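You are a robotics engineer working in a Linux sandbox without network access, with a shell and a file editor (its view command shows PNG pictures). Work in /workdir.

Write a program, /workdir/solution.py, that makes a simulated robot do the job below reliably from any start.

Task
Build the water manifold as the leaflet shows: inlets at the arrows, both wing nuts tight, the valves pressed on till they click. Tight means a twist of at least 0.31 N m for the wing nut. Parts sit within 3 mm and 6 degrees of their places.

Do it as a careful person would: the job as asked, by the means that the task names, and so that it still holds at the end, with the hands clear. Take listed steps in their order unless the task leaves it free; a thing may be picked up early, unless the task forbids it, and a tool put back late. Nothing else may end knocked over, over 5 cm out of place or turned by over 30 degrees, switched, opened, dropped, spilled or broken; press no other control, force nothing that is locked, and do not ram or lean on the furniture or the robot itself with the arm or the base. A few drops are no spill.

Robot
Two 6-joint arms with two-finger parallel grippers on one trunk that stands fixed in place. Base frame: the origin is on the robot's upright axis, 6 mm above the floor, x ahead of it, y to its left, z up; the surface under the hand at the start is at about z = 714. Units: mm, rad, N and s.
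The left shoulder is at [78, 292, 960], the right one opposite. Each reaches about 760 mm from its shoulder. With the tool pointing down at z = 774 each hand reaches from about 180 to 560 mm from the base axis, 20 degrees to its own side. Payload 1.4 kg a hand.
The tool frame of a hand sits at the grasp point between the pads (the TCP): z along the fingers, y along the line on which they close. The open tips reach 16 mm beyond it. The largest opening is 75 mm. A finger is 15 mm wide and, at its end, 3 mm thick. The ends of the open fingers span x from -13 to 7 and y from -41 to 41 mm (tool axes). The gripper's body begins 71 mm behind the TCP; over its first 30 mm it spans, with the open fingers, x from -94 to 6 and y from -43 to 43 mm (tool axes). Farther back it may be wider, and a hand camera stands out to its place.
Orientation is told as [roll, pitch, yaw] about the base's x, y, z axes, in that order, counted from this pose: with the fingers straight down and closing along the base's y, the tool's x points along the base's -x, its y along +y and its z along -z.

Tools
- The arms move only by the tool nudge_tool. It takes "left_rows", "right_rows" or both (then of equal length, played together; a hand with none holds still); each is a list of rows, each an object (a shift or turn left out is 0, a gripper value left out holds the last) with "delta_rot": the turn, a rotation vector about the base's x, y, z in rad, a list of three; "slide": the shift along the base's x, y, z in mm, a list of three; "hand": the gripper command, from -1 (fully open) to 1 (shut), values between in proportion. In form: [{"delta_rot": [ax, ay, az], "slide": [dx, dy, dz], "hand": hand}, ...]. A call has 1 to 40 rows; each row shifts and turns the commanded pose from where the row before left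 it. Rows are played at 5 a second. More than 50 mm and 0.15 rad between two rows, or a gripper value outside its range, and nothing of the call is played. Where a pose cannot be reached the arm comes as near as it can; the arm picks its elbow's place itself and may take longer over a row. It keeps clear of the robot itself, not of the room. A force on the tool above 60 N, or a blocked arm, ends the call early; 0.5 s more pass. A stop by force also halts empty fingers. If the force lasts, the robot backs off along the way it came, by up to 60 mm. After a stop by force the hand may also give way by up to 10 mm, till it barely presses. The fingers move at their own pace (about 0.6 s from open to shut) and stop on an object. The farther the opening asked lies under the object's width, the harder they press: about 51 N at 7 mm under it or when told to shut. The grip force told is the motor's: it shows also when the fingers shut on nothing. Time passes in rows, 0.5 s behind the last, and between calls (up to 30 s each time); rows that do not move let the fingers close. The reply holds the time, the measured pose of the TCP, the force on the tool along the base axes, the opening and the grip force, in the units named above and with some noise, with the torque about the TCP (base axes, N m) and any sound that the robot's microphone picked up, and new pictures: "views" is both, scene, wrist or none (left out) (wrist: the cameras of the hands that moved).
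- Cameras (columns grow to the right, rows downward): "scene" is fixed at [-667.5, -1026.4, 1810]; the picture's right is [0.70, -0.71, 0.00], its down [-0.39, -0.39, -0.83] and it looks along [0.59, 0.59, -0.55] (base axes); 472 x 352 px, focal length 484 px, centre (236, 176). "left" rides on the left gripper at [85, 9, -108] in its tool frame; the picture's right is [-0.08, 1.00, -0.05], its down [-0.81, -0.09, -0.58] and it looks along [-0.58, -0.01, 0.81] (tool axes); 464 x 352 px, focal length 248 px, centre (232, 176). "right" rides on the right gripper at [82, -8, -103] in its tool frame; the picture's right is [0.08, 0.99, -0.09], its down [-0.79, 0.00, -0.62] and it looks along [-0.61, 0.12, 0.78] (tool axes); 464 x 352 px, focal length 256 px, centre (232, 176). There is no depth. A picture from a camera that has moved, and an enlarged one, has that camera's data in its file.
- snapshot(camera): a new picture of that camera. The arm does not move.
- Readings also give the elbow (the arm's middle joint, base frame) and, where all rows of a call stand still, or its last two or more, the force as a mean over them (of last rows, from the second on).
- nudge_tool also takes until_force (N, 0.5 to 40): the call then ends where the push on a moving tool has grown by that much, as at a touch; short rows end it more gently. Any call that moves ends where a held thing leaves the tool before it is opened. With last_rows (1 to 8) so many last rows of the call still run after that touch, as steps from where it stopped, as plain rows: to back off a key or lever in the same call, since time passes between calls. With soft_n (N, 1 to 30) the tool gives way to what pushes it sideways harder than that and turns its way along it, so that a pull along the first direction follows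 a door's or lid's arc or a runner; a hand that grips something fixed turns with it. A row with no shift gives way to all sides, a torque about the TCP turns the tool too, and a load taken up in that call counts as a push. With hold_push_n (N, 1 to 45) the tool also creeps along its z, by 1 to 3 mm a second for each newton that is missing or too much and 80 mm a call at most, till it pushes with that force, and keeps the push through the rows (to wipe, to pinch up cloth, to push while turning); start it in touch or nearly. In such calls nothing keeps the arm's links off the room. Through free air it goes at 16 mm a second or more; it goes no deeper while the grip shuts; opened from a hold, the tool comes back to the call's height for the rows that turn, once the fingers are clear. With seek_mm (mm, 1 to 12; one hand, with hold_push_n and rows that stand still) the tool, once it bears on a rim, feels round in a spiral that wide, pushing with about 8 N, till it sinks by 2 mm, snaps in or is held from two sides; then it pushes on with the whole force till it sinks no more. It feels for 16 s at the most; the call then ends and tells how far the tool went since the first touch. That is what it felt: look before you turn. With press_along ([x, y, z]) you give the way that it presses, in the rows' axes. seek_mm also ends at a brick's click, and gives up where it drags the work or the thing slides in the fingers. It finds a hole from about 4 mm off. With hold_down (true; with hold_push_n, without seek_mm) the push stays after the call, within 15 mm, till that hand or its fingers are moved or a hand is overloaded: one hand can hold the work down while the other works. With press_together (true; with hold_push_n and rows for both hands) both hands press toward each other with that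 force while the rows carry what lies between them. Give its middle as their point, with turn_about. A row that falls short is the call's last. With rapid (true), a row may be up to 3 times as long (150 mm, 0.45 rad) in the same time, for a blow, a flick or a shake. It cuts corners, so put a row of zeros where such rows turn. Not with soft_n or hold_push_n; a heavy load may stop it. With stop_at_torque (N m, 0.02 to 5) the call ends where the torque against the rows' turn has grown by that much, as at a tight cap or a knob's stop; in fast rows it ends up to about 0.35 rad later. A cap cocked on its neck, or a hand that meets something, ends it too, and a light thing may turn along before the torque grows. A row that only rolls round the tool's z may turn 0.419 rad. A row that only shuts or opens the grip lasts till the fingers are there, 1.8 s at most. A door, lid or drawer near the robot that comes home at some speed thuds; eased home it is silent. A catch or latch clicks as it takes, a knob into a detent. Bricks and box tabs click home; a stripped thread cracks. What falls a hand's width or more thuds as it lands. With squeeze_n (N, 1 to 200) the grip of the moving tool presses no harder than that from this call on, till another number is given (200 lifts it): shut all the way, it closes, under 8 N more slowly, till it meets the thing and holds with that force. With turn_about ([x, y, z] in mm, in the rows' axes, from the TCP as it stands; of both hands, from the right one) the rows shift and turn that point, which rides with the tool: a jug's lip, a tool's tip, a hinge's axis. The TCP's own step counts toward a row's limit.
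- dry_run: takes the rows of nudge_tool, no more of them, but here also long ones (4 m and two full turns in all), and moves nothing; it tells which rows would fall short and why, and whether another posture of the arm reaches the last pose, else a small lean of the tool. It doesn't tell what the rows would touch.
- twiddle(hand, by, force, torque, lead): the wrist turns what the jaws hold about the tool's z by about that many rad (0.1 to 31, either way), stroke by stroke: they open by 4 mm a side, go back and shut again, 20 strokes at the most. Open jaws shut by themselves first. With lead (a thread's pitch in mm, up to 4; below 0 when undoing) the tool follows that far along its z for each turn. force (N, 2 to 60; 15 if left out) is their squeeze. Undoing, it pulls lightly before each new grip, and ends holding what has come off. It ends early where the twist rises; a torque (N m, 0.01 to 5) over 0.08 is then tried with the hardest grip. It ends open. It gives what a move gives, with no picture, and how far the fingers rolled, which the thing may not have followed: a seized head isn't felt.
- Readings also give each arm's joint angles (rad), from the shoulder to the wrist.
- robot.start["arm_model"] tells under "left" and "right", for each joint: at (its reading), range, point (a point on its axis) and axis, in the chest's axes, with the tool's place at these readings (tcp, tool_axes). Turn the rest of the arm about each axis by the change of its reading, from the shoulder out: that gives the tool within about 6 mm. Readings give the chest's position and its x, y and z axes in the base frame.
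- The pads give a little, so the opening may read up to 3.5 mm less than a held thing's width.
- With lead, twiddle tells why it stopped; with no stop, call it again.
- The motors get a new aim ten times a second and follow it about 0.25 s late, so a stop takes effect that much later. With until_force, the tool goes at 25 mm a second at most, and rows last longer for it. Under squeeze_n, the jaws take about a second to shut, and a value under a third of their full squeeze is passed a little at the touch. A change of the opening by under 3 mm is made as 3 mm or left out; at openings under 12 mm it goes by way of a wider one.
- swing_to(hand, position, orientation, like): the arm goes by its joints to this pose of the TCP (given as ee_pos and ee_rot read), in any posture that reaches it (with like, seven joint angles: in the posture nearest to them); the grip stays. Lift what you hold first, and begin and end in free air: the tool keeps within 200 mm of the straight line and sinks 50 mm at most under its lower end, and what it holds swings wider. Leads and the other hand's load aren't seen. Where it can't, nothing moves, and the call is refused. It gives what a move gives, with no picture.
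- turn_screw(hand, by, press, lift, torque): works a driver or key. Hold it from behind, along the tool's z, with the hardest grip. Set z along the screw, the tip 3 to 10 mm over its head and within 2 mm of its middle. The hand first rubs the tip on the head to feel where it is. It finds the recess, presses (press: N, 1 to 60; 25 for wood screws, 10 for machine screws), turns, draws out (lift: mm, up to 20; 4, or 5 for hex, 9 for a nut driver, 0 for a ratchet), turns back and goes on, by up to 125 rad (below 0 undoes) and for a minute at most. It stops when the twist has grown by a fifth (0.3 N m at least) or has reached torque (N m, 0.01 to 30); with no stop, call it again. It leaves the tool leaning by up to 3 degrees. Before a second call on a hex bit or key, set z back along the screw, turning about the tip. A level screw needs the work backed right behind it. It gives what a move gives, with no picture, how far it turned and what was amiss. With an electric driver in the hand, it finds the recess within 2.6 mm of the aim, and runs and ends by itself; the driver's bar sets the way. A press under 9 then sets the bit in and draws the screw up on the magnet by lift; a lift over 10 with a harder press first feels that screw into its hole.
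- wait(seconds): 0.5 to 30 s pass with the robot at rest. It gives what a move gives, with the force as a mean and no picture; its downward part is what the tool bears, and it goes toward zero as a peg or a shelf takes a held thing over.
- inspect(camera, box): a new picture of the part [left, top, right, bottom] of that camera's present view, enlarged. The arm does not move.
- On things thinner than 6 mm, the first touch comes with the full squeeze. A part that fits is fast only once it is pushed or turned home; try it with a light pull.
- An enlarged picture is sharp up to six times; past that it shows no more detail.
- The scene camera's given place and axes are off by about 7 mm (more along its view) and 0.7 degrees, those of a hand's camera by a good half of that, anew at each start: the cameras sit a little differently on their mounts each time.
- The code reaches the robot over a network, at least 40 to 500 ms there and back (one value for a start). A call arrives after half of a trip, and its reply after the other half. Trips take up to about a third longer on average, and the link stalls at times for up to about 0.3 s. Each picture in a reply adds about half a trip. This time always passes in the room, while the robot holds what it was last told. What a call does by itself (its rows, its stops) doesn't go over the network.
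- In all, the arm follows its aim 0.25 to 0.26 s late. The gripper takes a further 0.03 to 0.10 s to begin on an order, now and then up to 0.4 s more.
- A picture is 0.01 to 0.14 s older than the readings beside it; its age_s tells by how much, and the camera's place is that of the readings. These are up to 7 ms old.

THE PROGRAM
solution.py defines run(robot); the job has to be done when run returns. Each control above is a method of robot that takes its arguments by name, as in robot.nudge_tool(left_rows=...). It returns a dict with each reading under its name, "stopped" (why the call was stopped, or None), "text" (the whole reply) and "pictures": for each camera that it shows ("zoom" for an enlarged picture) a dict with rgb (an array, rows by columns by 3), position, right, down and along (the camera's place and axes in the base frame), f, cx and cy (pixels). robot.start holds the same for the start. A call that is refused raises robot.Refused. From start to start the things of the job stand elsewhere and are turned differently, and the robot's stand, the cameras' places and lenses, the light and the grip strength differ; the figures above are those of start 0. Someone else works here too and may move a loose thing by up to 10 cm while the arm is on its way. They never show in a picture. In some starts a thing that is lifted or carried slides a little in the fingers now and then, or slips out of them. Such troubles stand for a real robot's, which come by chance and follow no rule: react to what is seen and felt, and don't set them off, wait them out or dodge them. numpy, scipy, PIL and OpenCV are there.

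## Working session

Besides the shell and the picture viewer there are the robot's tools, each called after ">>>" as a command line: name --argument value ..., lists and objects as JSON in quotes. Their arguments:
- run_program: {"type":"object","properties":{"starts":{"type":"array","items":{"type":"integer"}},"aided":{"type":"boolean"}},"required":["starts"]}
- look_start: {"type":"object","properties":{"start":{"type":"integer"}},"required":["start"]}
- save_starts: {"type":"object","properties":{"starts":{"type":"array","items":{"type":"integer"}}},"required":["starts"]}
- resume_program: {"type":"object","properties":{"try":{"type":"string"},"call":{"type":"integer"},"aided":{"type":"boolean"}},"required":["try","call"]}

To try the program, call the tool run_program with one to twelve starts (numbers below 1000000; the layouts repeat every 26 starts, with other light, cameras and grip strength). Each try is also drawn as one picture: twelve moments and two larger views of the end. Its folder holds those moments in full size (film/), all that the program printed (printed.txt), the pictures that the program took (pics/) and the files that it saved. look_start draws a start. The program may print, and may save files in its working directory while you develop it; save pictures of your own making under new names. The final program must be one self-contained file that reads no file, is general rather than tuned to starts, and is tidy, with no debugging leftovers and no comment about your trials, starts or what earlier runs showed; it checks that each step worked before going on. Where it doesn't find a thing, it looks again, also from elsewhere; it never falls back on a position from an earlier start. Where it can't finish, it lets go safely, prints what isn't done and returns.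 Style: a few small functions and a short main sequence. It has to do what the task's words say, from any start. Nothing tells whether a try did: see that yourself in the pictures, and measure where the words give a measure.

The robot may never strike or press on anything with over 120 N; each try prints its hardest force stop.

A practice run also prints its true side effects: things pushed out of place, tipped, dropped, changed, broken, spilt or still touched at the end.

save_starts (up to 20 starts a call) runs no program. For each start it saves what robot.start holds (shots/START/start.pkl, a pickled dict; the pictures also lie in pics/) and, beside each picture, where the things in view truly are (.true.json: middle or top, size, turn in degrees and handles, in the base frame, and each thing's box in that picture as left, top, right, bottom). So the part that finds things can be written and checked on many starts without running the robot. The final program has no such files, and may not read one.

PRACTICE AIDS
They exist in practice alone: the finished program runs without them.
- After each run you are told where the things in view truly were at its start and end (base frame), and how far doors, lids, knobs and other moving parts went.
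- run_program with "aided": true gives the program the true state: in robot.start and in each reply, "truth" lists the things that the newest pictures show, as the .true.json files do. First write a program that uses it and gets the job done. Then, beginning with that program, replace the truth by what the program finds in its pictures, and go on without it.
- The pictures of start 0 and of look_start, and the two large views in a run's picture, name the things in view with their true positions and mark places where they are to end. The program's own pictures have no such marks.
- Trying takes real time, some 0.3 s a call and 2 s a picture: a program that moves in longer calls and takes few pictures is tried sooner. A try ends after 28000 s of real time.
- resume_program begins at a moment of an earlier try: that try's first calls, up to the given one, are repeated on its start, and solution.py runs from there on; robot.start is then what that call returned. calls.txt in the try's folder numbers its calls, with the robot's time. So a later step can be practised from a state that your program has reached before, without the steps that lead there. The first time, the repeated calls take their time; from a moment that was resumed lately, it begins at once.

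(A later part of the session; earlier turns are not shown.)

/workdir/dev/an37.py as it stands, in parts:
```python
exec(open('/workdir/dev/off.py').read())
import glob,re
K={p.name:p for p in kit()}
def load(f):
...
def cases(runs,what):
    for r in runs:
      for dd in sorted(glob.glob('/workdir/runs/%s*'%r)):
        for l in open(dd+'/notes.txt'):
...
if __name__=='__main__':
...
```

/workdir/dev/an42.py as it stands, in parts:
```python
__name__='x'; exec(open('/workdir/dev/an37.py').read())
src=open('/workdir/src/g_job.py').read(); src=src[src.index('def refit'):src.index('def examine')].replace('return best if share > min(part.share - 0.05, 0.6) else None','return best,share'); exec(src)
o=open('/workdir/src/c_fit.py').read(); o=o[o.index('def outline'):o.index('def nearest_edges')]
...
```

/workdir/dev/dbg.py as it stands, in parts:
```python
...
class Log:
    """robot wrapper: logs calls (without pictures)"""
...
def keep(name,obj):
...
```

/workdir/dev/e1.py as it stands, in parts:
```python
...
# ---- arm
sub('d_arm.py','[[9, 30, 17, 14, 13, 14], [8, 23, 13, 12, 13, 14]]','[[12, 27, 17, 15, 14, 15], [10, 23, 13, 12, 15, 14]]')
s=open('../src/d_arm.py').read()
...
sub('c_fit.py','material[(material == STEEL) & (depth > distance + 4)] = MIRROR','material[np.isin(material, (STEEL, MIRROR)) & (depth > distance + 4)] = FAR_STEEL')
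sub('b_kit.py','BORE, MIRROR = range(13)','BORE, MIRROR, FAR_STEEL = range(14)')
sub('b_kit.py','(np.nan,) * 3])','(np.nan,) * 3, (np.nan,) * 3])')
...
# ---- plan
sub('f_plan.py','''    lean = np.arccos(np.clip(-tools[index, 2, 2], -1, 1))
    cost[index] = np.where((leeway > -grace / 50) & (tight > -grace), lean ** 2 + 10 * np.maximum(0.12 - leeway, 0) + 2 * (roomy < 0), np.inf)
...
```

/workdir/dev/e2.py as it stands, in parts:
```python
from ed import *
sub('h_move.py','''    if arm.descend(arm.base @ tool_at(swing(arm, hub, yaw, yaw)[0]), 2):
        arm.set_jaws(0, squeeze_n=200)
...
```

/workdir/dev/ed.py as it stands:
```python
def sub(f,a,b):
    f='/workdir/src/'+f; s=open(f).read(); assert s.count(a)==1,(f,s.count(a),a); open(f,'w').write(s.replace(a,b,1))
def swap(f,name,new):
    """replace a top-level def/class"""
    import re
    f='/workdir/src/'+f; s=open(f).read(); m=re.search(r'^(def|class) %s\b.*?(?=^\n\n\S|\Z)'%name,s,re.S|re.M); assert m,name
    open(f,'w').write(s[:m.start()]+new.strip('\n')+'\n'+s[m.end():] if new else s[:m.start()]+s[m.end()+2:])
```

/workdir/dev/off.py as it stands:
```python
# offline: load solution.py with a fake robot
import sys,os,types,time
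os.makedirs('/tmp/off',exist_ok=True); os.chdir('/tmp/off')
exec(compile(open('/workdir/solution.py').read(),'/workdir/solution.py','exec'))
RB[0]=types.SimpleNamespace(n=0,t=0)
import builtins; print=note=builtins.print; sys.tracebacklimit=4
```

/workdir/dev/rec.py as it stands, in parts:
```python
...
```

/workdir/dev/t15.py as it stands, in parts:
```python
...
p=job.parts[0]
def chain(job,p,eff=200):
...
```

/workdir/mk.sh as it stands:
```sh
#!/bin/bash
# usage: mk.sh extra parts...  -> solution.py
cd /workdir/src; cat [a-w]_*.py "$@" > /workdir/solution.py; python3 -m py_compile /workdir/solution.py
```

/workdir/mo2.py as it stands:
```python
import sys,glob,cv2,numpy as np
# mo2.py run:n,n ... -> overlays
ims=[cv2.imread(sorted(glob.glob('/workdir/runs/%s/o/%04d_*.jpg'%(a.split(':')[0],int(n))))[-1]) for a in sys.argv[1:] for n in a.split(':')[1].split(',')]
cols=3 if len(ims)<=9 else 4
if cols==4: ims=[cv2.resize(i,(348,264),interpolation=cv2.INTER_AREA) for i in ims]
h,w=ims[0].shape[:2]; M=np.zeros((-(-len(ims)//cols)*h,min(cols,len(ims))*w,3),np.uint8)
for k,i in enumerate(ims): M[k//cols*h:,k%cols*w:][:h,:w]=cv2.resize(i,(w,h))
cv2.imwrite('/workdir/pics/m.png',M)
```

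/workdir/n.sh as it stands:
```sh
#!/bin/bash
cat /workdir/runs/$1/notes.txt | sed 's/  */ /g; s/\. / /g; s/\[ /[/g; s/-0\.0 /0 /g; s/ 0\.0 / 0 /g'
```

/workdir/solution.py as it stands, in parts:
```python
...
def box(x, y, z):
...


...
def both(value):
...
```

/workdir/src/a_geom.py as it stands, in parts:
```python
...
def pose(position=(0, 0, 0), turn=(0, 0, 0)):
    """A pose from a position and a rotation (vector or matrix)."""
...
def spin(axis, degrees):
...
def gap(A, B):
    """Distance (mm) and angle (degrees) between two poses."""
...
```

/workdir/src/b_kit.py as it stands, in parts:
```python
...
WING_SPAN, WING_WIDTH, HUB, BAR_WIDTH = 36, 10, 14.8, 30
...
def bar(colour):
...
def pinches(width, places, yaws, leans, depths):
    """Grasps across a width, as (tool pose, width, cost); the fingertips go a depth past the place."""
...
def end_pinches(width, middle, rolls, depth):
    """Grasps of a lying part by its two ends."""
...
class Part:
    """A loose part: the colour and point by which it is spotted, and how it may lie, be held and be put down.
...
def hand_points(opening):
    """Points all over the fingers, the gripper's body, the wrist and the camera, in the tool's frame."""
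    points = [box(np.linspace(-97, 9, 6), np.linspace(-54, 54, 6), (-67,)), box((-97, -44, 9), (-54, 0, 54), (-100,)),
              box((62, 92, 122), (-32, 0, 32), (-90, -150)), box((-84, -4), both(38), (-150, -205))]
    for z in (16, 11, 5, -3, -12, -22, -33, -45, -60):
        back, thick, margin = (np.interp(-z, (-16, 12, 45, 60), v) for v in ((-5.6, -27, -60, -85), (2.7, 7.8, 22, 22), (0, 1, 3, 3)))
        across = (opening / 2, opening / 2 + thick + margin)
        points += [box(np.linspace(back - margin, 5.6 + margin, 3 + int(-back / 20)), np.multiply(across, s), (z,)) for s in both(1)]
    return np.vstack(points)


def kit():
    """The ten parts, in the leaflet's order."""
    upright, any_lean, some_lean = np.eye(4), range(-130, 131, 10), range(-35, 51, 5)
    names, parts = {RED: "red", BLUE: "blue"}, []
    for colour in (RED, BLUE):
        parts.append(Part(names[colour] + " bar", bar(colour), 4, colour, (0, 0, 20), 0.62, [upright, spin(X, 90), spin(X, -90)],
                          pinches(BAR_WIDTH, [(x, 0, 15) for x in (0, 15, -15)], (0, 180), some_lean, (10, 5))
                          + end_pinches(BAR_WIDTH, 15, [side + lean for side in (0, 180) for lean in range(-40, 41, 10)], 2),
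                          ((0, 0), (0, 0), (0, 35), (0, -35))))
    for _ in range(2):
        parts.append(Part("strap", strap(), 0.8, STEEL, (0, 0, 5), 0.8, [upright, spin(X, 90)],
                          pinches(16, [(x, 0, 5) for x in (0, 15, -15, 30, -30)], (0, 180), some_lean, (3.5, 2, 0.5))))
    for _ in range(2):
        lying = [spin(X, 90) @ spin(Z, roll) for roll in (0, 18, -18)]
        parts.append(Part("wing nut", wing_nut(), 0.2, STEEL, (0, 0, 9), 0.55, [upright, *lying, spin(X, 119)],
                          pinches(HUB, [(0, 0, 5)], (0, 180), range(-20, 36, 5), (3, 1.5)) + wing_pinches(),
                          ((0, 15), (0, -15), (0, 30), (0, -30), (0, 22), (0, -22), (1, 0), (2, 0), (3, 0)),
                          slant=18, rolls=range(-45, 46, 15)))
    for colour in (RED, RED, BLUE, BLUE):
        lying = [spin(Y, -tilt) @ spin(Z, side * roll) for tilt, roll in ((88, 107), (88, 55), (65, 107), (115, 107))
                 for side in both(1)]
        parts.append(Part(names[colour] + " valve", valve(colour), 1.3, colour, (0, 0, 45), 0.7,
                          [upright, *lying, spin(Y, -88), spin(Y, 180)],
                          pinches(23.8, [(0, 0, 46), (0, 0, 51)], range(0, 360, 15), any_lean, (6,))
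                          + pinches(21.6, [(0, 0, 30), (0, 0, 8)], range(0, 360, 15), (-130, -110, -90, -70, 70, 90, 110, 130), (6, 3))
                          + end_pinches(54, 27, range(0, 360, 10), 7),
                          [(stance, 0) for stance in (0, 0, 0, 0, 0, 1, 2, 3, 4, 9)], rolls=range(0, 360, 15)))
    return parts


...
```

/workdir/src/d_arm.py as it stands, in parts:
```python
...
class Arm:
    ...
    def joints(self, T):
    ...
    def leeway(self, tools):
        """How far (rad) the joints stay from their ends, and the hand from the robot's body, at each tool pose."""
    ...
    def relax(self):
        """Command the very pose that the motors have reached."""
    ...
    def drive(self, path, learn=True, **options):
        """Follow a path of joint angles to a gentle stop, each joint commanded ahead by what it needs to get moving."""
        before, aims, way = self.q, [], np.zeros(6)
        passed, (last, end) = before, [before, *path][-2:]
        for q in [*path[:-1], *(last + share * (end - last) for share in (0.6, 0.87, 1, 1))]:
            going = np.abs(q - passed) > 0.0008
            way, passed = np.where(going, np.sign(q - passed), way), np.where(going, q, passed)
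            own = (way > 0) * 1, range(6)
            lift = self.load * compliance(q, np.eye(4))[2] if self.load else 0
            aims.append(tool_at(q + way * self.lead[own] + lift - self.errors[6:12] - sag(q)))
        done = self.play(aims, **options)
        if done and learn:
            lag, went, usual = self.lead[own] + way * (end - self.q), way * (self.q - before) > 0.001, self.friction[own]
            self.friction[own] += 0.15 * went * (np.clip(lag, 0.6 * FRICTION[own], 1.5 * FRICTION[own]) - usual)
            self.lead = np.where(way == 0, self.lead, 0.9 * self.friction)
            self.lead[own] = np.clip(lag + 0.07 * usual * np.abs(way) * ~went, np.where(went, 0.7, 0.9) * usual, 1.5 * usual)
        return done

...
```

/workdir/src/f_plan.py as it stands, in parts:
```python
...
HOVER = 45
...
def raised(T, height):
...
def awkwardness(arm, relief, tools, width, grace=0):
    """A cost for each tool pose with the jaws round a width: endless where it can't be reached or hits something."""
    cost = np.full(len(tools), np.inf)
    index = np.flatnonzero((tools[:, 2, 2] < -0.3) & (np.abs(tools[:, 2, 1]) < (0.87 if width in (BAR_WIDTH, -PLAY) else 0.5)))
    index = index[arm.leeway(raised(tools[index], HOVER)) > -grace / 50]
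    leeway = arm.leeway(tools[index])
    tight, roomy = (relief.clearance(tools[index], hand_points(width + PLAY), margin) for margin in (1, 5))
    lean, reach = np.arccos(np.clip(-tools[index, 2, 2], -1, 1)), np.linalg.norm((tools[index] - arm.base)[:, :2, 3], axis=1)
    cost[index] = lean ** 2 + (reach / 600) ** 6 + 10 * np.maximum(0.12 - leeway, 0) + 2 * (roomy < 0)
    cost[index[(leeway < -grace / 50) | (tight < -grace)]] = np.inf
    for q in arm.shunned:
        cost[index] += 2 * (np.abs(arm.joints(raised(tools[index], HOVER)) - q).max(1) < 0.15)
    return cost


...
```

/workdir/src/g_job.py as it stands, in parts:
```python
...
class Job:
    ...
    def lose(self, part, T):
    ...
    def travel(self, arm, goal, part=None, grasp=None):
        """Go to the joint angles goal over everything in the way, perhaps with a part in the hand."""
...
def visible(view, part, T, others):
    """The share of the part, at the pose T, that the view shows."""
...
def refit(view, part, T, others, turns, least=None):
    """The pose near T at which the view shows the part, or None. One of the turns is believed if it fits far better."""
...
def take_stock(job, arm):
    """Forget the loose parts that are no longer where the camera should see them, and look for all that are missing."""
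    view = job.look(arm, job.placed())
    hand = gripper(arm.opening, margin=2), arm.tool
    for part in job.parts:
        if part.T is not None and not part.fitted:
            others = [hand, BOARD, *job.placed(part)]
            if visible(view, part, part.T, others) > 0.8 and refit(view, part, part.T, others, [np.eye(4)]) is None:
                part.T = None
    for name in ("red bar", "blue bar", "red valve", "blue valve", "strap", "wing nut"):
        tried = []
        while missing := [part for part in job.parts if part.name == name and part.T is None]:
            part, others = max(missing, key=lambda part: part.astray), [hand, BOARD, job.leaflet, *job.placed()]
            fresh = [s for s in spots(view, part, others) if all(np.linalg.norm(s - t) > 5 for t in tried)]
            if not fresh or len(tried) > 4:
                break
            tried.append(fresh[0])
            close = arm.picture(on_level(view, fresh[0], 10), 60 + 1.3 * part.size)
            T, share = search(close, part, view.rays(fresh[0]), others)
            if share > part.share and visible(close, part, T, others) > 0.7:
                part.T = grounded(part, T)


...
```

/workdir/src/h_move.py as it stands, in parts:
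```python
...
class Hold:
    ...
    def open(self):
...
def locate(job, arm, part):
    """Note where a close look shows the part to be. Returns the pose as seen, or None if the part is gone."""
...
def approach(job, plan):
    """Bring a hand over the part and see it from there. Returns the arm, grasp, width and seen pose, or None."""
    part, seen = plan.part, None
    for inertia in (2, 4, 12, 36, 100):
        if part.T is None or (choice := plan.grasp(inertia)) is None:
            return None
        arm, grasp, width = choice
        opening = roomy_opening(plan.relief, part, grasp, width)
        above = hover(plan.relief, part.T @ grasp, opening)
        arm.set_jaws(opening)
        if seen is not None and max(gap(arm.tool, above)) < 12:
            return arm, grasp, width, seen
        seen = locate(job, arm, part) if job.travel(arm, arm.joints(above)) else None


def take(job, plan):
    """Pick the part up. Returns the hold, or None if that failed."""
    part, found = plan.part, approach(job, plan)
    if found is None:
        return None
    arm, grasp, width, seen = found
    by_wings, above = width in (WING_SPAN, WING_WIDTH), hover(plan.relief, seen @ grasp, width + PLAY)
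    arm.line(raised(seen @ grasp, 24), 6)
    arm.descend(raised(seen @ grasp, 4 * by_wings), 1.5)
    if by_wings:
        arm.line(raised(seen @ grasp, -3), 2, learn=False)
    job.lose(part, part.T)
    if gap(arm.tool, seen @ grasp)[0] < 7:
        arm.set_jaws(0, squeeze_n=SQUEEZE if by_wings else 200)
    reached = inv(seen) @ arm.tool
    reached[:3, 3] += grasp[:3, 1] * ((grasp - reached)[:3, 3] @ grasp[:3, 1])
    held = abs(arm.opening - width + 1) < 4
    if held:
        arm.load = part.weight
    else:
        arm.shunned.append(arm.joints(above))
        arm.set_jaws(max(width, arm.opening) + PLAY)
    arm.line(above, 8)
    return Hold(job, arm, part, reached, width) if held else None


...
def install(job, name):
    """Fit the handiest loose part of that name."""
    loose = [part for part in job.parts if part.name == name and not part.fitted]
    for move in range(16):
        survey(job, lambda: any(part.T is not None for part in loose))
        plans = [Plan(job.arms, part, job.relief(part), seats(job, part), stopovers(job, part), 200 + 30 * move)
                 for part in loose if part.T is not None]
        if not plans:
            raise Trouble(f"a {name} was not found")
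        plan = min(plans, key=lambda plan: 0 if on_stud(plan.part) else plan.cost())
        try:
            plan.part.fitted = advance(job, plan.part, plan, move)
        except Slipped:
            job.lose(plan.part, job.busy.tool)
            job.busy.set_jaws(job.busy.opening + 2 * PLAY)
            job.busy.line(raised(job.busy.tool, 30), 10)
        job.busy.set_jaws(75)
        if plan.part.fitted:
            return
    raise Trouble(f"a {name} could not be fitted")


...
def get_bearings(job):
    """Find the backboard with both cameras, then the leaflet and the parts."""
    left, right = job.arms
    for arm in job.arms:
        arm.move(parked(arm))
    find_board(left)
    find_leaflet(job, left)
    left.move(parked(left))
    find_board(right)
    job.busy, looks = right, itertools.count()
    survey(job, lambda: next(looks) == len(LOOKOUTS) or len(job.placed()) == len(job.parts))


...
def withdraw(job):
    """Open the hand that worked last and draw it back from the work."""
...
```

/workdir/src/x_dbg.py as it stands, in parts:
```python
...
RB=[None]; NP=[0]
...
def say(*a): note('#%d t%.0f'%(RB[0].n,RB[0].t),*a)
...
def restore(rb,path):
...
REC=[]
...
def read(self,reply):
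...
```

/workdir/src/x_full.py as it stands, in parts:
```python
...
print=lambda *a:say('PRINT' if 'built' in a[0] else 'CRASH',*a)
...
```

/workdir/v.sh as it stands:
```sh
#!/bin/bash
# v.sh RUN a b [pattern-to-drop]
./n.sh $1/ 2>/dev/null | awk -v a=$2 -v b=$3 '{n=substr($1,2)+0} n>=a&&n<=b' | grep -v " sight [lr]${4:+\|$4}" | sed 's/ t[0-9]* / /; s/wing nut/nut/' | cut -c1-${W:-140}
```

```bash
cd /workdir && grep -h "search .* bar" runs/04[26]_*/notes.txt | awk '$(NF-2)>0.62 && $NF>0.7 {print $NF}' | sort -n | tr '\n' ' '; cd dev && python3 - <<'E'
from ed import *
sub('b_kit.py','''        parts.append(Part(names[colour] + " bar", bar(colour), 4, colour, (0, 0, 20), 0.62, [upright, spin(X, 90), spin(X, -90)],
                          pinches(BAR_WIDTH, [(x, 0, 15) for x in (0, 15, -15)], (0, 180), some_lean, (10, 5))
                          + end_pinches(BAR_WIDTH, 15, [side + lean for side in (0, 180) for lean in range(-40, 41, 10)], 2),
                          ((0, 0), (0, 0), (0, 35), (0, -35))))
''','''        parts.append(Part(names[colour] + " bar", bar(colour), 4, colour, (0, 0, 20), 0.62,
                          [spin(X, roll) for roll in (0, 90, -90, 45, -45, 135, -135, 180)],
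                          pinches(BAR_WIDTH, [(x, 0, 15) for x in (0, 15, -15)], (0, 180), some_lean, (10, 5))
                          + pinches(BAR_WIDTH, [(0, 0, 15)], (0, 180), range(140, 221, 10), (2,))
                          + end_pinches(BAR_WIDTH, 15, [side + lean for side in (0, 180) for lean in range(-40, 41, 10)], 2),
                          ((0, 0),) * 4 + ((0, 35), (0, -35)) * 2 + ((1, 35), (2, -35)), rolls=(0, 180)))
''')
sub('f_plan.py','''arm.leeway(raised(tools[index], HOVER)) > -grace / 50]''','''arm.leeway(raised(tools[index], HOVER - 6 * grace)) > -grace / 50]''')
sub('d_arm.py','''            self.lead = np.where(way == 0''','''            self.load *= np.clip(1 - 20 * (end - self.q)[1], 0.7, 1.4)
            self.lead = np.where(way == 0''')
sub('h_move.py','''    if held:
        arm.load = part.weight
    else:
        arm.shunned.append(arm.joints(above))
''','''    arm.shunned.append(arm.joints(above))
    if held:
        arm.load = part.weight
    else:
''')
sub('h_move.py','''        seen = locate(job, arm, part) if job.travel(arm, arm.joints(above)) else None
''','''        seen = locate(job, arm, part) if job.travel(arm, arm.joints(above)) else None
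        if seen is None:
            arm.shunned.append(arm.joints(above))
''')
sub('h_move.py','''    for move in range(16):
        survey''','''    for arm in job.arms:
        arm.shunned.clear()
    for move in range(16):
        survey''')
E
cd .. && ./mk.sh x_dbg.py x_full.py && cd dev && cat > t21.py <<'E'
exec(open('t15.py').read().split('for v in')[0])
for st in (117,113,111):
  job=restore(RB[0],'/workdir/runs/046_start%d/d/cp_0.pkl'%st); p=job.parts[0]
  for v in ([-28.5,-12,64.2,-127.6,2.2,90.9],[-42,0,63,180,0,90],[28,0,64,127,0,90]):
    p.T=pose(v[:3],Rotation.from_euler('xyz',v[3:],degrees=True).as_matrix()); print(st,v); chain(job,p)
E
python3 t21.py 2>&1 | tail -40 | cut -c1-150
```

```text
0.82 0.84 0.85 0.86 0.90 0.93 0.96 0.97 0.98 0.98 0.98 0.98 0.98 0.98 0.99 0.99 0.99 0.99 0.99 0.99 0.99 0.99 0.99 0.99 0.99 0.99 0.99 0.99 0.99 0.99 1.00 1.00 1.00 1.00 1.00 1.00 1.00 1.00 1.00 1.00 1.00 1.00 1.00 1.00 1.00 1.00 1.00 1.00 1.00 1.00 1.00 1.00 1.00 1.00 1.00 1.00 1.00 1.00 1.00 1.00 1.00 1.00 117 [-28.5, -12, 64.2, -127.6, 2.2, 90.9]
  12.2 right 30 tool [-48.9 -12.4 66.1 -142.4 -2.2 -89.1] -> [-60.5 -431.1 -7.4 -35.0 0.0 -20.0] tool [-61.7 -433.8 13.0 125.0 0.0 160.0] 26
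  0.4 right 30 tool [-63.7 -430.0 5.8 180.0 5.0 160.0] -> [42.0 0.0 22.8 0.0 0.0 90.0] tool [42.0 -3.3 43.5 -180.0 5.0 -90.0] -1
117 [-42, 0, 63, 180, 0, 90]
  19.0 right 30 tool [-42.0 -0.2 62.0 -180.0 0.0 -90.0] -> [-62.4 -430.8 16.0 125.0 0.0 -30.0] tool [-62.9 -431.4 15.4 -125.0 -0.0 150.0] 103
  11.5 right 30 tool [-70.0 -443.7 14.1 180.0 0.0 150.0] -> [-61.5 -446.5 -7.4 35.0 0.0 20.0] tool [-62.6 -443.9 13.0 -125.0 0.0 -160.0] 58
  0.4 right 30 tool [-64.6 -447.7 5.8 -180.0 5.0 -160.0] -> [42.0 0.0 22.8 0.0 0.0 90.0] tool [42.0 -3.3 43.5 -180.0 5.0 -90.0] -1
117 [28, 0, 64, 127, 0, 90]
  20.0 right 30 tool [28.8 -0.2 63.4 -127.0 0.0 -90.0] -> [-62.4 -430.8 16.0 125.0 0.0 -30.0] tool [-62.9 -431.4 15.4 -125.0 -0.0 150.0] 103
  11.5 right 30 tool [-70.0 -443.7 14.1 180.0 0.0 150.0] -> [-61.5 -446.5 -7.4 35.0 0.0 20.0] tool [-62.6 -443.9 13.0 -125.0 0.0 -160.0] 58
  0.4 right 30 tool [-64.6 -447.7 5.8 -180.0 5.0 -160.0] -> [42.0 0.0 22.8 0.0 0.0 90.0] tool [42.0 -3.3 43.5 -180.0 5.0 -90.0] -1
113 [-28.5, -12, 64.2, -127.6, 2.2, 90.9]
  17.6 left 30 tool [-48.9 -12.1 66.1 142.4 2.2 90.9] -> [-44.8 431.8 -7.4 -35.0 0.0 -160.0] tool [-45.9 434.5 13.0 -125.0 0.0 -160.0] 109
  5.4 left 30 tool [-64.3 424.7 3.3 -180.0 35.0 -160.0] -> [42.0 0.0 22.8 0.0 0.0 90.0] tool [42.0 20.8 41.1 180.0 35.0 90.0] -1
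113 [-42, 0, 63, 180, 0, 90]
  27.4 right 30 tool [-42.0 -2.6 61.8 -180.0 10.0 -90.0] -> [-174.9 -437.5 15.5 -125.0 0.0 -90.0] tool [-173.9 -434.9 14.8 124.6 5.7 81.8] 96
  17.8 right 30 tool [-159.9 -432.9 13.3 180.0 -20.0 -90.0] -> [-159.9 -136.1 5.3 -33.8 9.5 -92.9] tool [-162.5 -134.7 25.6 -125.0 -1.9 -109.4] 53
  5.4 right 30 tool [-159.9 -121.2 6.7 -180.0 -25.0 -90.0] -> [42.0 0.0 22.8 0.0 0.0 90.0] tool [42.0 -15.0 44.4 180.0 -25.0 90.0] -1
113 [28, 0, 64, 127, 0, 90]
  28.6 right 30 tool [28.8 -0.2 63.4 -127.0 0.0 -90.0] -> [-174.9 -437.5 15.5 -125.0 0.0 -90.0] tool [-174.1 -437.4 14.9 125.0 0.0 90.0] 96
  17.8 right 30 tool [-159.9 -432.9 13.3 180.0 -20.0 -90.0] -> [-159.9 -136.1 5.3 -33.8 9.5 -92.9] tool [-162.5 -134.7 25.6 -125.0 -1.9 -109.4] 53
  5.4 right 30 tool [-159.9 -121.2 6.7 -180.0 -25.0 -90.0] -> [42.0 0.0 22.8 0.0 0.0 90.0] tool [42.0 -15.0 44.4 180.0 -25.0 90.0] -1
111 [-28.5, -12, 64.2, -127.6, 2.2, 90.9]
  38.0 right 30 tool [-46.7 -21.4 63.8 -136.0 28.7 -62.6] -> [-48.0 -417.3 5.3 -33.8 9.5 -12.9] tool [-53.9 -416.4 24.9 122.7 13.1 133.9] 91
  25.2 right 30 tool [-51.8 -416.6 5.5 180.0 10.0 170.0] -> [-42.0 0.0 22.8 0.0 0.0 90.0] tool [-42.0 -3.8 43.2 -180.0 10.0 -90.0] 0
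  21.7 left 30 tool [-42.0 21.4 39.5 180.0 50.0 90.0] -> [42.0 0.0 22.8 0.0 0.0 90.0] tool [42.0 21.4 39.5 180.0 50.0 90.0] -1
111 [-42, 0, 63, 180, 0, 90]
  45.2 right 30 tool [-42.0 0.2 62.0 180.0 -0.0 90.0] -> [-156.7 -453.0 17.2 123.4 2.9 90.5] tool [-155.9 -452.8 16.7 123.4 2.9 90.5] 68
  36.4 right 30 tool [-141.5 -452.6 13.9 180.0 -10.0 100.0] -> [-159.9 -177.7 5.3 33.8 9.5 92.9] tool [-163.1 -176.8 25.5 124.8 3.8 101.2] 31
  24.9 right 30 tool [-159.9 -181.0 5.8 -180.0 5.0 -90.0] -> [-42.0 0.0 22.8 0.0 0.0 90.0] tool [-42.0 -3.3 43.5 -180.0 5.0 -90.0] 0
  21.7 left 30 tool [-42.0 21.4 39.5 180.0 50.0 90.0] -> [42.0 0.0 22.8 0.0 0.0 90.0] tool [42.0 21.4 39.5 180.0 50.0 90.0] -1
111 [28, 0, 64, 127, 0, 90]
  46.4 right 30 tool [28.8 0.2 63.4 127.0 0.0 90.0] -> [-156.7 -453.0 17.2 123.4 2.9 90.5] tool [-155.9 -452.8 16.7 123.4 2.9 90.5] 68
  36.4 right 30 tool [-141.5 -452.6 13.9 180.0 -10.0 100.0] -> [-159.9 -177.7 5.3 33.8 9.5 92.9] tool [-163.1 -176.8 25.5 124.8 3.8 101.2] 31
  24.9 right 30 tool [-159.9 -181.0 5.8 -180.0 5.0 -90.0] -> [-42.0 0.0 22.8 0.0 0.0 90.0] tool [-42.0 -3.3 43.5 -180.0 5.0 -90.0] 0
  21.7 left 30 tool [-42.0 21.4 39.5 180.0 50.0 90.0] -> [42.0 0.0 22.8 0.0 0.0 90.0] tool [42.0 21.4 39.5 180.0 50.0 90.0] -1
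```

```bash
cd /workdir/dev && python3 - <<'E'
from ed import *
sub('g_job.py','visible(close, part, T, others) > 0.7:','visible(close, part, T, others) > (0.85 if "bar" in name else 0.7):')
E
cd .. && ./mk.sh x_dbg.py x_full.py && cd dev && cat > t22.py <<'E'
__name__='x'; exec(open('/workdir/dev/an37.py').read()); say=lambda *a:0
overlay=lambda *a:0; vkeep=lambda *a,**k:0
k=0; fixed=0; tot=0
for dd,n,_ in cases(['046'],'bar'):
    k+=1
    if k%3 or ('113' in dd and n>260): continue
    d,v,p,oth=load(dd+'/d/v%04d.pkl'%n)
    if d['opening']<35: continue
    r=refit(v,p,d['T'],oth,p.turns); f=refit(v,p,d['T']@spin(Z,180),oth,p.turns); tot+=1
    fixed+= f is not None and gap(f,d['T'])[1]<20
    if r is None or gap(r,d['T'])[1]>20: print('FLIP',dd,n)
print(tot,fixed)
E
python3 t22.py 2>&1 | tail; cat ../src/x_res.py; sed -n 92,101p ../runs/046_start117/calls.txt | cut -c1-100
```

```text
20 3
# resume from a checkpoint named in /workdir/resume.txt
def run(robot):
    RB[0]=Log(robot); job=restore(RB[0],open('/workdir/resume.txt').read().strip())
    try: build(job); withdraw(job); say('END')
    except Exception as e:
        import traceback; say('CRASH',repr(e),'' if isinstance(e,Trouble) else traceback.format_exc()[-700:])
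    keep('rec',REC)
92 189.4 s inspect
93 192.7 s nudge_tool
94 193.5 s swing_to
95 194.5 s nudge_tool
96 196.5 s nudge_tool
97 197.7 s nudge_tool
98 203.0 s nudge_tool
99 203.1 s snapshot
100 203.6 s inspect
101 213.1 s nudge_tool
```

```bash
cd /workdir/dev && python3 - <<'E'
from ed import *
sub('b_kit.py',', rolls=(0, 180)))','))')
E
cd .. && cat > src/x_res2.py <<'E'
# resume after a slip: resume.txt = checkpoint, busy arm, part index, x, y
def run(robot):
    path,busy,idx,x,y=open('/workdir/resume.txt').read().split()
    RB[0]=Log(robot); job=restore(RB[0],path)
    for a in job.arms: a.read(robot.start); a.relax()
    job.busy=job.arms[int(busy)]; job.lose(job.parts[int(idx)],pose((float(x),float(y),0)))
    try: install(job,job.parts[int(idx)].name); withdraw(job); say('END')
    except Exception as e:
        import traceback; say('CRASH',repr(e),'' if isinstance(e,Trouble) else traceback.format_exc()[-700:])
    keep('rec',REC)
E
echo "/workdir/runs/046_start117/d/cp_0.pkl 0 0 -40 0" > resume.txt; ./mk.sh x_dbg.py x_full.py x_res2.py
```

```text
(no output)
```

>>> resume_program --try "046_start117" --call 97

```text
start 117: the program ran to its end; ended at 366 s after 72 calls; force stops 0; side effects: none; picture: runs/047_start117/film.png
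truly, at the start (base frame, mm): red manifold bar middle [392.0, 212.0, 755.0], turned -177.0 degrees; blue manifold bar middle [416.0, -197.0, 755.0], turned -177.0 degrees; clamp strap middle [425.0, 282.0, 745.0], turned 95.0 degrees; clamp strap middle [442.0, -250.0, 743.0], turned 110.0 degrees; wing nut middle [315.0, 387.0, 724.0], turned 155.0 degrees; wing nut middle [315.0, -261.0, 739.0], turned -150.0 degrees; red valve middle [437.0, 419.0, 727.0], turned -178.0 degrees; red valve middle [526.0, 381.0, 732.0], turned 48.0 degrees; blue valve middle [458.0, -297.0, 759.0], turned -81.0 degrees; blue valve middle [561.0, -300.0, 738.0], turned 31.0 degrees; manifold backboard middle [404.0, 8.0, 766.0], turned -87.0 degrees; manifold job board middle [404.0, 8.0, 729.0], turned -87.0 degrees; work light middle [170.0, -679.0, 885.0], turned -41.0 degrees
truly, at the end (base frame, mm): red manifold bar middle [444.0, 19.0, 778.0], turned -87.0 degrees; blue manifold bar middle [416.0, -197.0, 755.0], turned -177.0 degrees; clamp strap middle [425.0, 282.0, 745.0], turned 95.0 degrees; clamp strap middle [442.0, -250.0, 743.0], turned 110.0 degrees; wing nut middle [315.0, 387.0, 724.0], turned 155.0 degrees; wing nut middle [317.0, -260.0, 739.0], turned -151.0 degrees; red valve middle [437.0, 419.0, 727.0], turned -178.0 degrees; red valve middle [526.0, 381.0, 732.0], turned 48.0 degrees; blue valve middle [458.0, -297.0, 759.0], turned -81.0 degrees; blue valve middle [561.0, -300.0, 738.0], turned 37.0 degrees; work light battery middle [82.0, -786.0, 1032.0], turned -41.0 degrees; work light middle [170.0, -679.0, 885.0], turned -41.0 degrees
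```

```bash
cd /workdir && ls runs | tail -2; W=130 ./v.sh 047_* 0 400 "sight\|wiggle\|lower" 2>&1 | tail -40
```

```text
047_start117
off
#58 search red bar [-28.5 -12.2 64.4 -127.2 2.4 90.8] 0.73 vis 0.99
#58 plan red bar [-28.5 -12.2 64.4 -127.2 2.4 90.8] 12.22
#63 refit red bar [-30.1 -11.9 64.5 -127.4 1.7 91.1] d [-1.7 0.3 0.2 0.7 -0.2 0.3] 0.69
#67 take red bar ('right', '[-0.1 -14.0 15.0 90.4 0.3 179.7]', 30.0, 29.5, '[-51.4 -15.5 105.1 -142.9 -2.6 -88.8]')
#69 refit red bar [-31.0 -15.5 102.0 -126.9 2.8 90.9] d [-0.2 0.6 0 0 -0.1 0.1] 0.82
#69 dest [-60.5 -431.1 -7.4 -35.0 0 -20.0] 26 6.7
#72 refit red bar [-57.6 -427.8 38.9 -36.2 -0.2 -19.7] d [0.6 5.1 -3.7 -0.4 0.1 -0.1] 0.74
#72 dest [-60.5 -431.1 -7.4 -35.0 0 -20.0] 26 6.7
#82 refit red bar [-59.0 -434.3 -13.0 -0.2 -0.8 -19.9] d [1.5 -2.8 -0.3 -0.6 -0.5 0.3] 0.76
#82 plan red bar [-59.0 -434.3 -13.9 -0.2 -0.8 -19.9] 0.37
#85 refit red bar [-61.1 -434.6 -14.0 -0.4 -0.2 -19.2] d [-2.0 -0.3 -0.1 0 0.6 0.7] 0.84
#94 take red bar ('right', '[-2.5 0 20.6 180.0 5.1 -179.9]', 30.0, 29.9, '[-67.3 -433.1 48.2 -179.8 4.5 160.6]')
#96 refit red bar [-64.9 -434.4 29.1 -0.6 0.4 -19.6] d [0.3 -0.4 1.5 -0.4 -0.2 -0.1] 0.85
#96 dest [42.0 0 22.8 0 0.0 90.0] -1 0.0
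#99 refit red bar [43.9 2.5 73.4 -0.6 -0.7 89.6] d [-0.2 0.1 -2.9 -0.1 0.2 0.0] 0.87
#99 dest [42.0 0 22.8 0 0.0 90.0] -1 0.0
#102 refit red bar [38.3 -2.5 54.5 1.2 0.5 90.1] d [-0.4 0.8 -0.6 0.2 0.5 0.0] 0.80
#118 insert True [-0.5 1.9 1.2 0.6 0.2 0.2]
#124 refit red bar [41.3 2.2 22.9 0.3 -0.8 89.8] d [-0.2 0.3 -1.0 0.2 0 -0.3] 0.74
#124 FITTED red bar
#125 END
```

```bash
cd /workdir && cat > src/x_res3.py <<'E'
# resume: resume.txt = checkpoint, number of parts to fit
def run(robot):
    path,count=open('/workdir/resume.txt').read().split()
    RB[0]=Log(robot); job=restore(RB[0],path)
    try:
        for name in [p.name for p in job.parts if not p.fitted][:int(count)]: install(job,name)
        say('END')
    except Exception as e:
        import traceback; say('CRASH',repr(e),'' if isinstance(e,Trouble) else traceback.format_exc()[-700:])
    keep('rec',REC)
E
echo "/workdir/runs/046_start113/d/cp_0.pkl 1" > resume.txt; ./mk.sh x_dbg.py x_full.py x_res3.py
```

```text
(no output)
```

>>> resume_program --try "046_start113" --call 60

```text
start 113: the program ran to its end; ended at 274 s after 79 calls; force stops 0; side effects: none; picture: runs/048_start113/film.png
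truly, at the start (base frame, mm): red manifold bar middle [526.0, -217.0, 750.0], turned -178.0 degrees; blue manifold bar middle [512.0, 193.0, 750.0], turned -178.0 degrees; clamp strap middle [533.0, 255.0, 739.0], turned 102.0 degrees; clamp strap middle [573.0, -273.0, 739.0], turned -88.0 degrees; wing nut middle [424.0, 332.0, 734.0], turned -91.0 degrees; wing nut middle [496.0, -351.0, 736.0], turned -147.0 degrees; red valve middle [534.0, 388.0, 721.0], turned -51.0 degrees; red valve middle [595.0, 372.0, 721.0], turned -117.0 degrees; blue valve middle [560.0, -333.0, 753.0], turned -88.0 degrees; blue valve middle [671.0, -328.0, 731.0], turned 41.0 degrees; work light middle [270.0, -693.0, 880.0], turned -42.0 degrees
truly, at the end (base frame, mm): red manifold bar middle [561.0, -4.0, 773.0], turned -88.0 degrees; blue manifold bar middle [512.0, 193.0, 750.0], turned -178.0 degrees; clamp strap middle [573.0, -273.0, 739.0], turned -88.0 degrees; wing nut middle [496.0, -351.0, 736.0], turned -147.0 degrees; red valve middle [534.0, 388.0, 721.0], turned -51.0 degrees; red valve middle [595.0, 372.0, 721.0], turned -117.0 degrees; blue valve middle [560.0, -333.0, 753.0], turned -88.0 degrees; blue valve middle [672.0, -328.0, 731.0], turned 41.0 degrees; manifold backboard middle [520.0, -12.0, 761.0], turned -88.0 degrees; manifold job board middle [519.0, -12.0, 724.0], turned -88.0 degrees; manifold leaflet middle [790.0, -4.0, 844.0], turned -87.0 degrees; work light middle [270.0, -693.0, 880.0], turned -42.0 degrees
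```

```bash
cd /workdir && W=130 ./v.sh 048_* 0 400 "sight\|wiggle\|refit" 2>&1 | tail -24; for a in "114 808 822" "114 885 900" "114 925 940" "116 250 264" "116 924 940" "118 1036 1052" "111 410 424"; do set -- $a; echo "== $1"; W=120 ./v.sh 046_start$1 $2 $3 "sight\|wiggle\|plan" 2>&1 | tail -4; done
```

```text
#60 plan red bar [-8.1 -205.6 0.2 -0.3 0.1 -0.2] 9.04
#69 take red bar ('right', '[-3.9 0 20.1 -179.8 4.8 180.0]', 30.0, 29.7, '[-13.4 -206.8 66.0 -179.6 5.0 -179.9]')
#71 dest [-42.0 0 22.8 0 0.0 90.0] 0 8.4
#74 dest [-42.0 0 22.8 0 0.0 90.0] 0 8.4
#87 lower [0.6 1.4 4.3 0.3 -0.6 0.0] [-7.6 -5.2 -1.1]
#104 lower [-1.1 0.6 1.4 0.3 0.2 -0.2] [-0.9 -0.5 0.7]
#104 insert True [-1.1 0.6 1.4 0.3 0.2 -0.2]
#110 plan red bar [-42.6 -0.1 23.3 0.4 -0.5 89.9] 5.64
#119 take red bar ('left', '[21.3 0 18.6 -179.7 35.1 0.3]', 30.0, 29.7, '[-42.6 21.7 83.6 -178.2 34.9 91.2]')
#121 dest [42.0 0 22.8 0 0.0 90.0] -1 0.0
#124 dest [42.0 0 22.8 0 0.0 90.0] -1 0.0
#133 lower [-3.1 1.9 -4.1 0.4 0.6 0.0] [-8.9 3.7 -1.3]
#133 insert True [-3.1 1.9 -4.1 0.4 0.6 0.0]
#139 FITTED red bar
#139 END
== 114
#809 refit red valve [-114.5 414.8 -6.3 88.3 17.2 -141.2] d [0.7 2.1 -2.2 0.1 0.5 -0.4] 0.90
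#818 descend failed [1.2 0.9 7.1 -0.1 0.1 -0.0]
#820 take red valve None
== 114
#886 refit red valve [42.3 -45.8 58.3 -0.2 0.5 -179.7] d [0.6 -0.4 4.0 0.3 -0.7 0.3] 0.98
#886 FITTED red valve
#891 refit red valve [62.6 367.4 -0.5 90.8 19.3 147.5] d [1.9 -0.5 3.0 -1.4 0.3 0.1] 0.83
#898 take red valve None
== 114
#926 refit red valve [-105.9 387.8 -4.0 88.7 16.9 -179.7] d [-3.3 2.3 -0.2 0.2 2.4 -0.0] 0.92
#935 descend failed [1.0 0.6 7.5 -0.1 0.1 -0.0]
#937 take red valve None
== 116
#250 refit nut [-24.3 -208.7 0.2 -0.1 0.6 119.0] d [0.5 0.3 0.1 -1.4 1.6 1.1] 0.79
#259 descend failed [-0.9 -0.6 4.0 0 0.5 -0.1]
#262 take nut None
== 116
#926 refit red valve [140.0 333.8 -4.9 86.6 16.5 1.4] d [-6.0 -0.8 -1.0 -2.2 -3.7 2.2] 0.91
#936 descend failed [-2.4 -0.1 11.8 0 0.5 -0.0]
#938 take red valve None
== 118
#1036 refit blue valve [-91.5 -372.0 -2.4 87.2 17.3 -1.0] d [-0.7 0.3 -0.9 -0.9 -0.1 -0.0] 0.88
#1039 refit blue valve [-91.4 -372.2 -3.6 88.1 15.6 -0.5] d [0.1 -0.2 0.7 0.8 -1.7 0.2] 0.87
#1048 descend failed [0.1 -0.4 9.4 0.6 0.5 -0.1]
#1050 take blue valve None
== 111
#419 refit nut [-105.7 261.3 -2.2 1.5 -1.9 18.2] d [-0.4 3.0 -2.5 2.1 -1.6 -1.9] 0.75
#422 refit nut [-110.9 254.9 -4.9 0.3 1.9 18.1] d [-5.3 -6.5 -5.1 -2.4 3.3 -0.1] 0.90
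#422 take nut None
#423 PUSH nut [-110.9 254.9 -4.9 0.3 1.9 18.1] [-80.0 253.8 18.6 180.0 0 -150.0] [-117.1 253.8 18.6 180.0 0 -150.0]
```

```bash
cd /workdir && python3 mo2.py 046_start114:809,891,926 046_start116:250,926 046_start118:1039 2>&1 | tail -3; python3 dev/rec.py 046_start114 818-818;  python3 dev/rec.py 046_start114 893-898; python3 dev/rec.py 046_start114 935-935; python3 dev/rec.py 046_start116 936-936; python3 dev/rec.py 046_start118 1048-1048
```

```text
818 l -144.2 456.3 10.7 16.4 37.2 139.7 j7 -1.49 F -5 -2 11 Mz 0.35 
893 l 83.0 407.6 5.2 -3.9 -18.8 58.7 j7 -0.86 F -3 -0 2 Mz -0.01 
894 l 82.6 406.6 11.7 -3.7 -18.3 58.5 j7 -0.86 F -0 0 -3 Mz -0.01 
895 l 86.6 406.4 8.0 -4.6 -19.0 58.8 j7 -0.86 F -3 0 2 Mz 0.01 
896 l 86.4 407.7 7.7 -4.2 -19.5 58.7 j7 -0.86 F -3 1 2 Mz -0.05  200
897 l 86.3 407.3 7.3 -4.2 -19.4 58.7 j7 -0.86 F -3 0 1 Mz 0.00 
898 l 82.8 405.8 43.4 -3.7 -18.6 58.4 j7 -0.86 F -1 -1 -2 Mz 0.01 
935 l -103.6 444.5 13.1 16.8 37.6 101.4 j7 -0.95 F -6 -4 6 Mz 0.12 
936 l 136.3 307.2 17.4 -3.2 -3.0 2.5 j7 -0.03 F -4 0 6 Mz 0.02 
1048 r -93.5 -423.6 15.8 17.6 37.3 -78.8 j7 0.45 F -2 2 10 Mz -0.02 
```

View /workdir/pics/m.png

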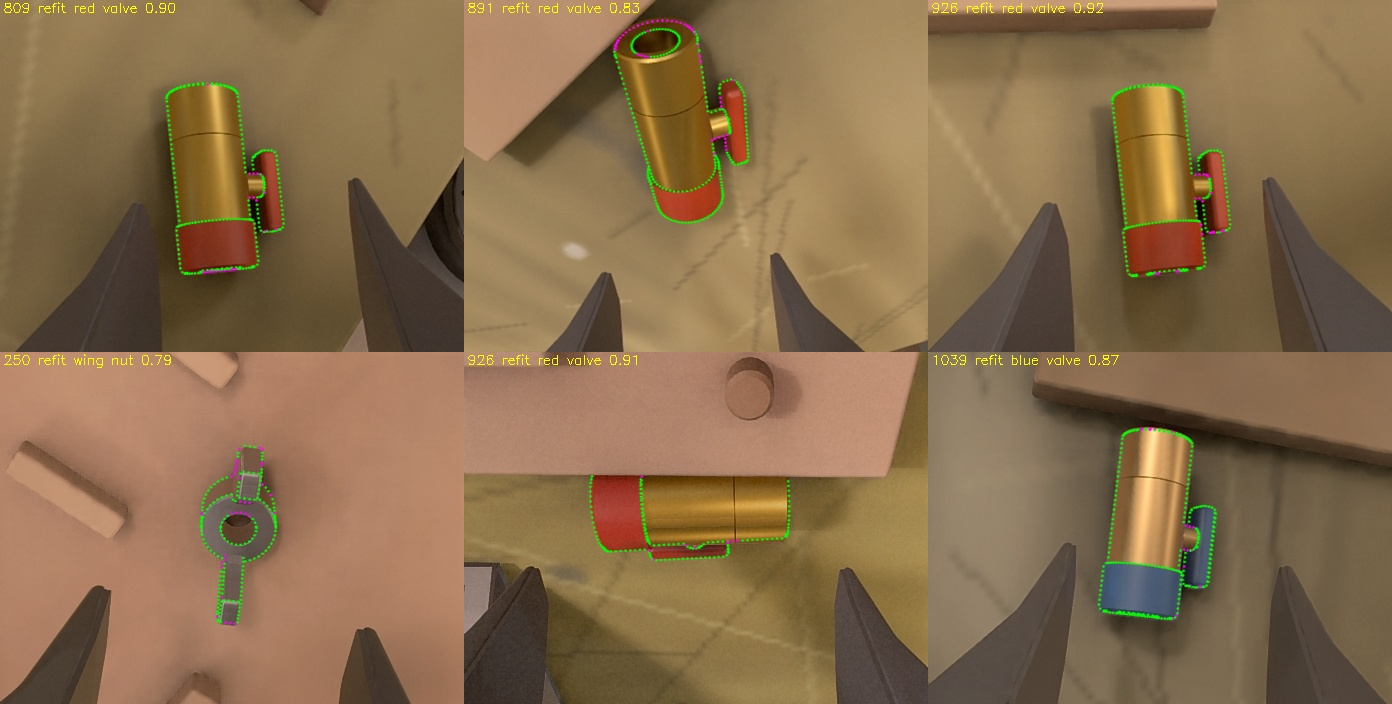

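```bash
cd /workdir/dev && cat > t23.py <<'E'
exec(open('off.py').read())
import glob,re
rows=[]
for dd in sorted(glob.glob('/workdir/runs/04[126]_*')):
    R=pickle.load(open(dd+'/d/rec.pkl','rb')); R={r['n']:r for r in R}; seen=None
    for l in open(dd+'/notes.txt'):
        m=re.match(r'#(\d+) \S+ refit \w+ valve \[(.*?)\]',l)
        if m: seen=np.array(m.group(2).split(),float); n0=int(m.group(1))
        m=re.match(r'#(\d+) \S+ take \w+ valve (.)',l)
        if m and seen is not None and abs(seen[2]+4)<4:
            rs=[R[k] for k in range(n0+2,int(m.group(1))) if k in R and not R[k]['o']]
            if not rs: continue
            r=min(rs,key=lambda r:r['tool'][2,3]); T=r['tool']; d=-T[2,:3]; P=hand_points(47.8); i=(P@d).argmax()
            if d[0]<-0.4: rows.append((round(d[0],1),d[1],'%s %d %s down(tool) %s h %.1f model %.1f at %s Fz %.0f %s'%(dd[-3:],r['n'],r['side'][0],d.round(2),T[2,3]-(seen[2]+3.8)+15,(P@d).max(),P[i].round(),r['F'][2],m.group(2))))
for r in sorted(rows): print(r[2])
E
python3 t23.py 2>&1 | tail -40
```

```text
118 1043 r down(tool) [-0.6  -0.25  0.76] h 30.0 model 22.1 at [ -6. -27.  16.] Fz 8 N
t11 1148 r down(tool) [-0.6  -0.23  0.76] h 27.5 model 21.8 at [ -6. -27.  16.] Fz 9 (
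t18 947 r down(tool) [-0.59 -0.23  0.77] h 25.5 model 21.8 at [ -6. -27.  16.] Fz 5 (
114 930 l down(tool) [-0.61 -0.23  0.76] h 28.0 model 21.7 at [ -6. -27.  16.] Fz 5 N
114 813 l down(tool) [-0.6  -0.23  0.76] h 27.9 model 21.6 at [ -6. -27.  16.] Fz 10 N
rt5 1335 r down(tool) [-0.59 -0.22  0.77] h 25.4 model 21.6 at [ -6. -27.  16.] Fz 4 (
t15 874 l down(tool) [-0.6  -0.22  0.77] h 25.9 model 21.4 at [ -6. -27.  16.] Fz 6 (
125 1091 r down(tool) [-0.6  -0.21  0.77] h 25.2 model 21.2 at [ -6. -27.  16.] Fz 5 (
t25 721 l down(tool) [-0.47 -0.26  0.84] h 24.2 model 23.1 at [ -6. -27.  16.] Fz 3 (
t18 1198 r down(tool) [-0.47 -0.24  0.85] h 24.0 model 22.7 at [ -6. -27.  16.] Fz 5 (
118 1066 r down(tool) [-0.46 -0.22  0.86] h 23.8 model 22.3 at [ -6. -27.  16.] Fz 4 (
t17 1236 l down(tool) [-0.43 -0.22  0.88] h 24.7 model 22.3 at [ -6. -27.  16.] Fz 2 (
116 861 l down(tool) [-0.45 -0.04  0.89] h 39.8 model 17.8 at [ -6. -27.  16.] Fz 2 (
```

```bash
cd /workdir/dev && python3 - <<'E'
from ed import *
sub('b_kit.py','''    points = [box(np.linspace(-97, 9, 6), np.linspace(-54, 54, 6), (-67,)), box((-97, -44, 9), (-54, 0, 54), (-100,)),
              box((62, 92, 122), (-32, 0, 32), (-90, -150)), box((-84, -4), both(38), (-150, -205))]
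''','''    points = [box(np.linspace(-97, 9, 6), np.linspace(-54, 54, 6), (-67,)), box((-97, -70), both(85), (-67,)),
              box((-97, -44, 9), (-54, 0, 54), (-100,)), box((-84, -4), both(38), (-150, -205)),
              box((62, 92, 122), (-32, 0, 32), (-90, -150))]
''')
E
cd .. && ./mk.sh && awk 'length>120' solution.py | wc -l; awk 'length>130' solution.py | wc -l; wc solution.py; which black ruff flake8 pyflakes yapf autopep8
```

```text
30
5
 1537 10115 77320 solution.pywhich: no black in (/usr/local/sbin:/usr/local/bin:/usr/sbin:/usr/bin:/sbin:/bin)
which: no ruff in (/usr/local/sbin:/usr/local/bin:/usr/sbin:/usr/bin:/sbin:/bin)
which: no flake8 in (/usr/local/sbin:/usr/local/bin:/usr/sbin:/usr/bin:/sbin:/bin)
which: no pyflakes in (/usr/local/sbin:/usr/local/bin:/usr/sbin:/usr/bin:/sbin:/bin)
which: no yapf in (/usr/local/sbin:/usr/local/bin:/usr/sbin:/usr/bin:/sbin:/bin)
which: no autopep8 in (/usr/local/sbin:/usr/local/bin:/usr/sbin:/usr/bin:/sbin:/bin)
```

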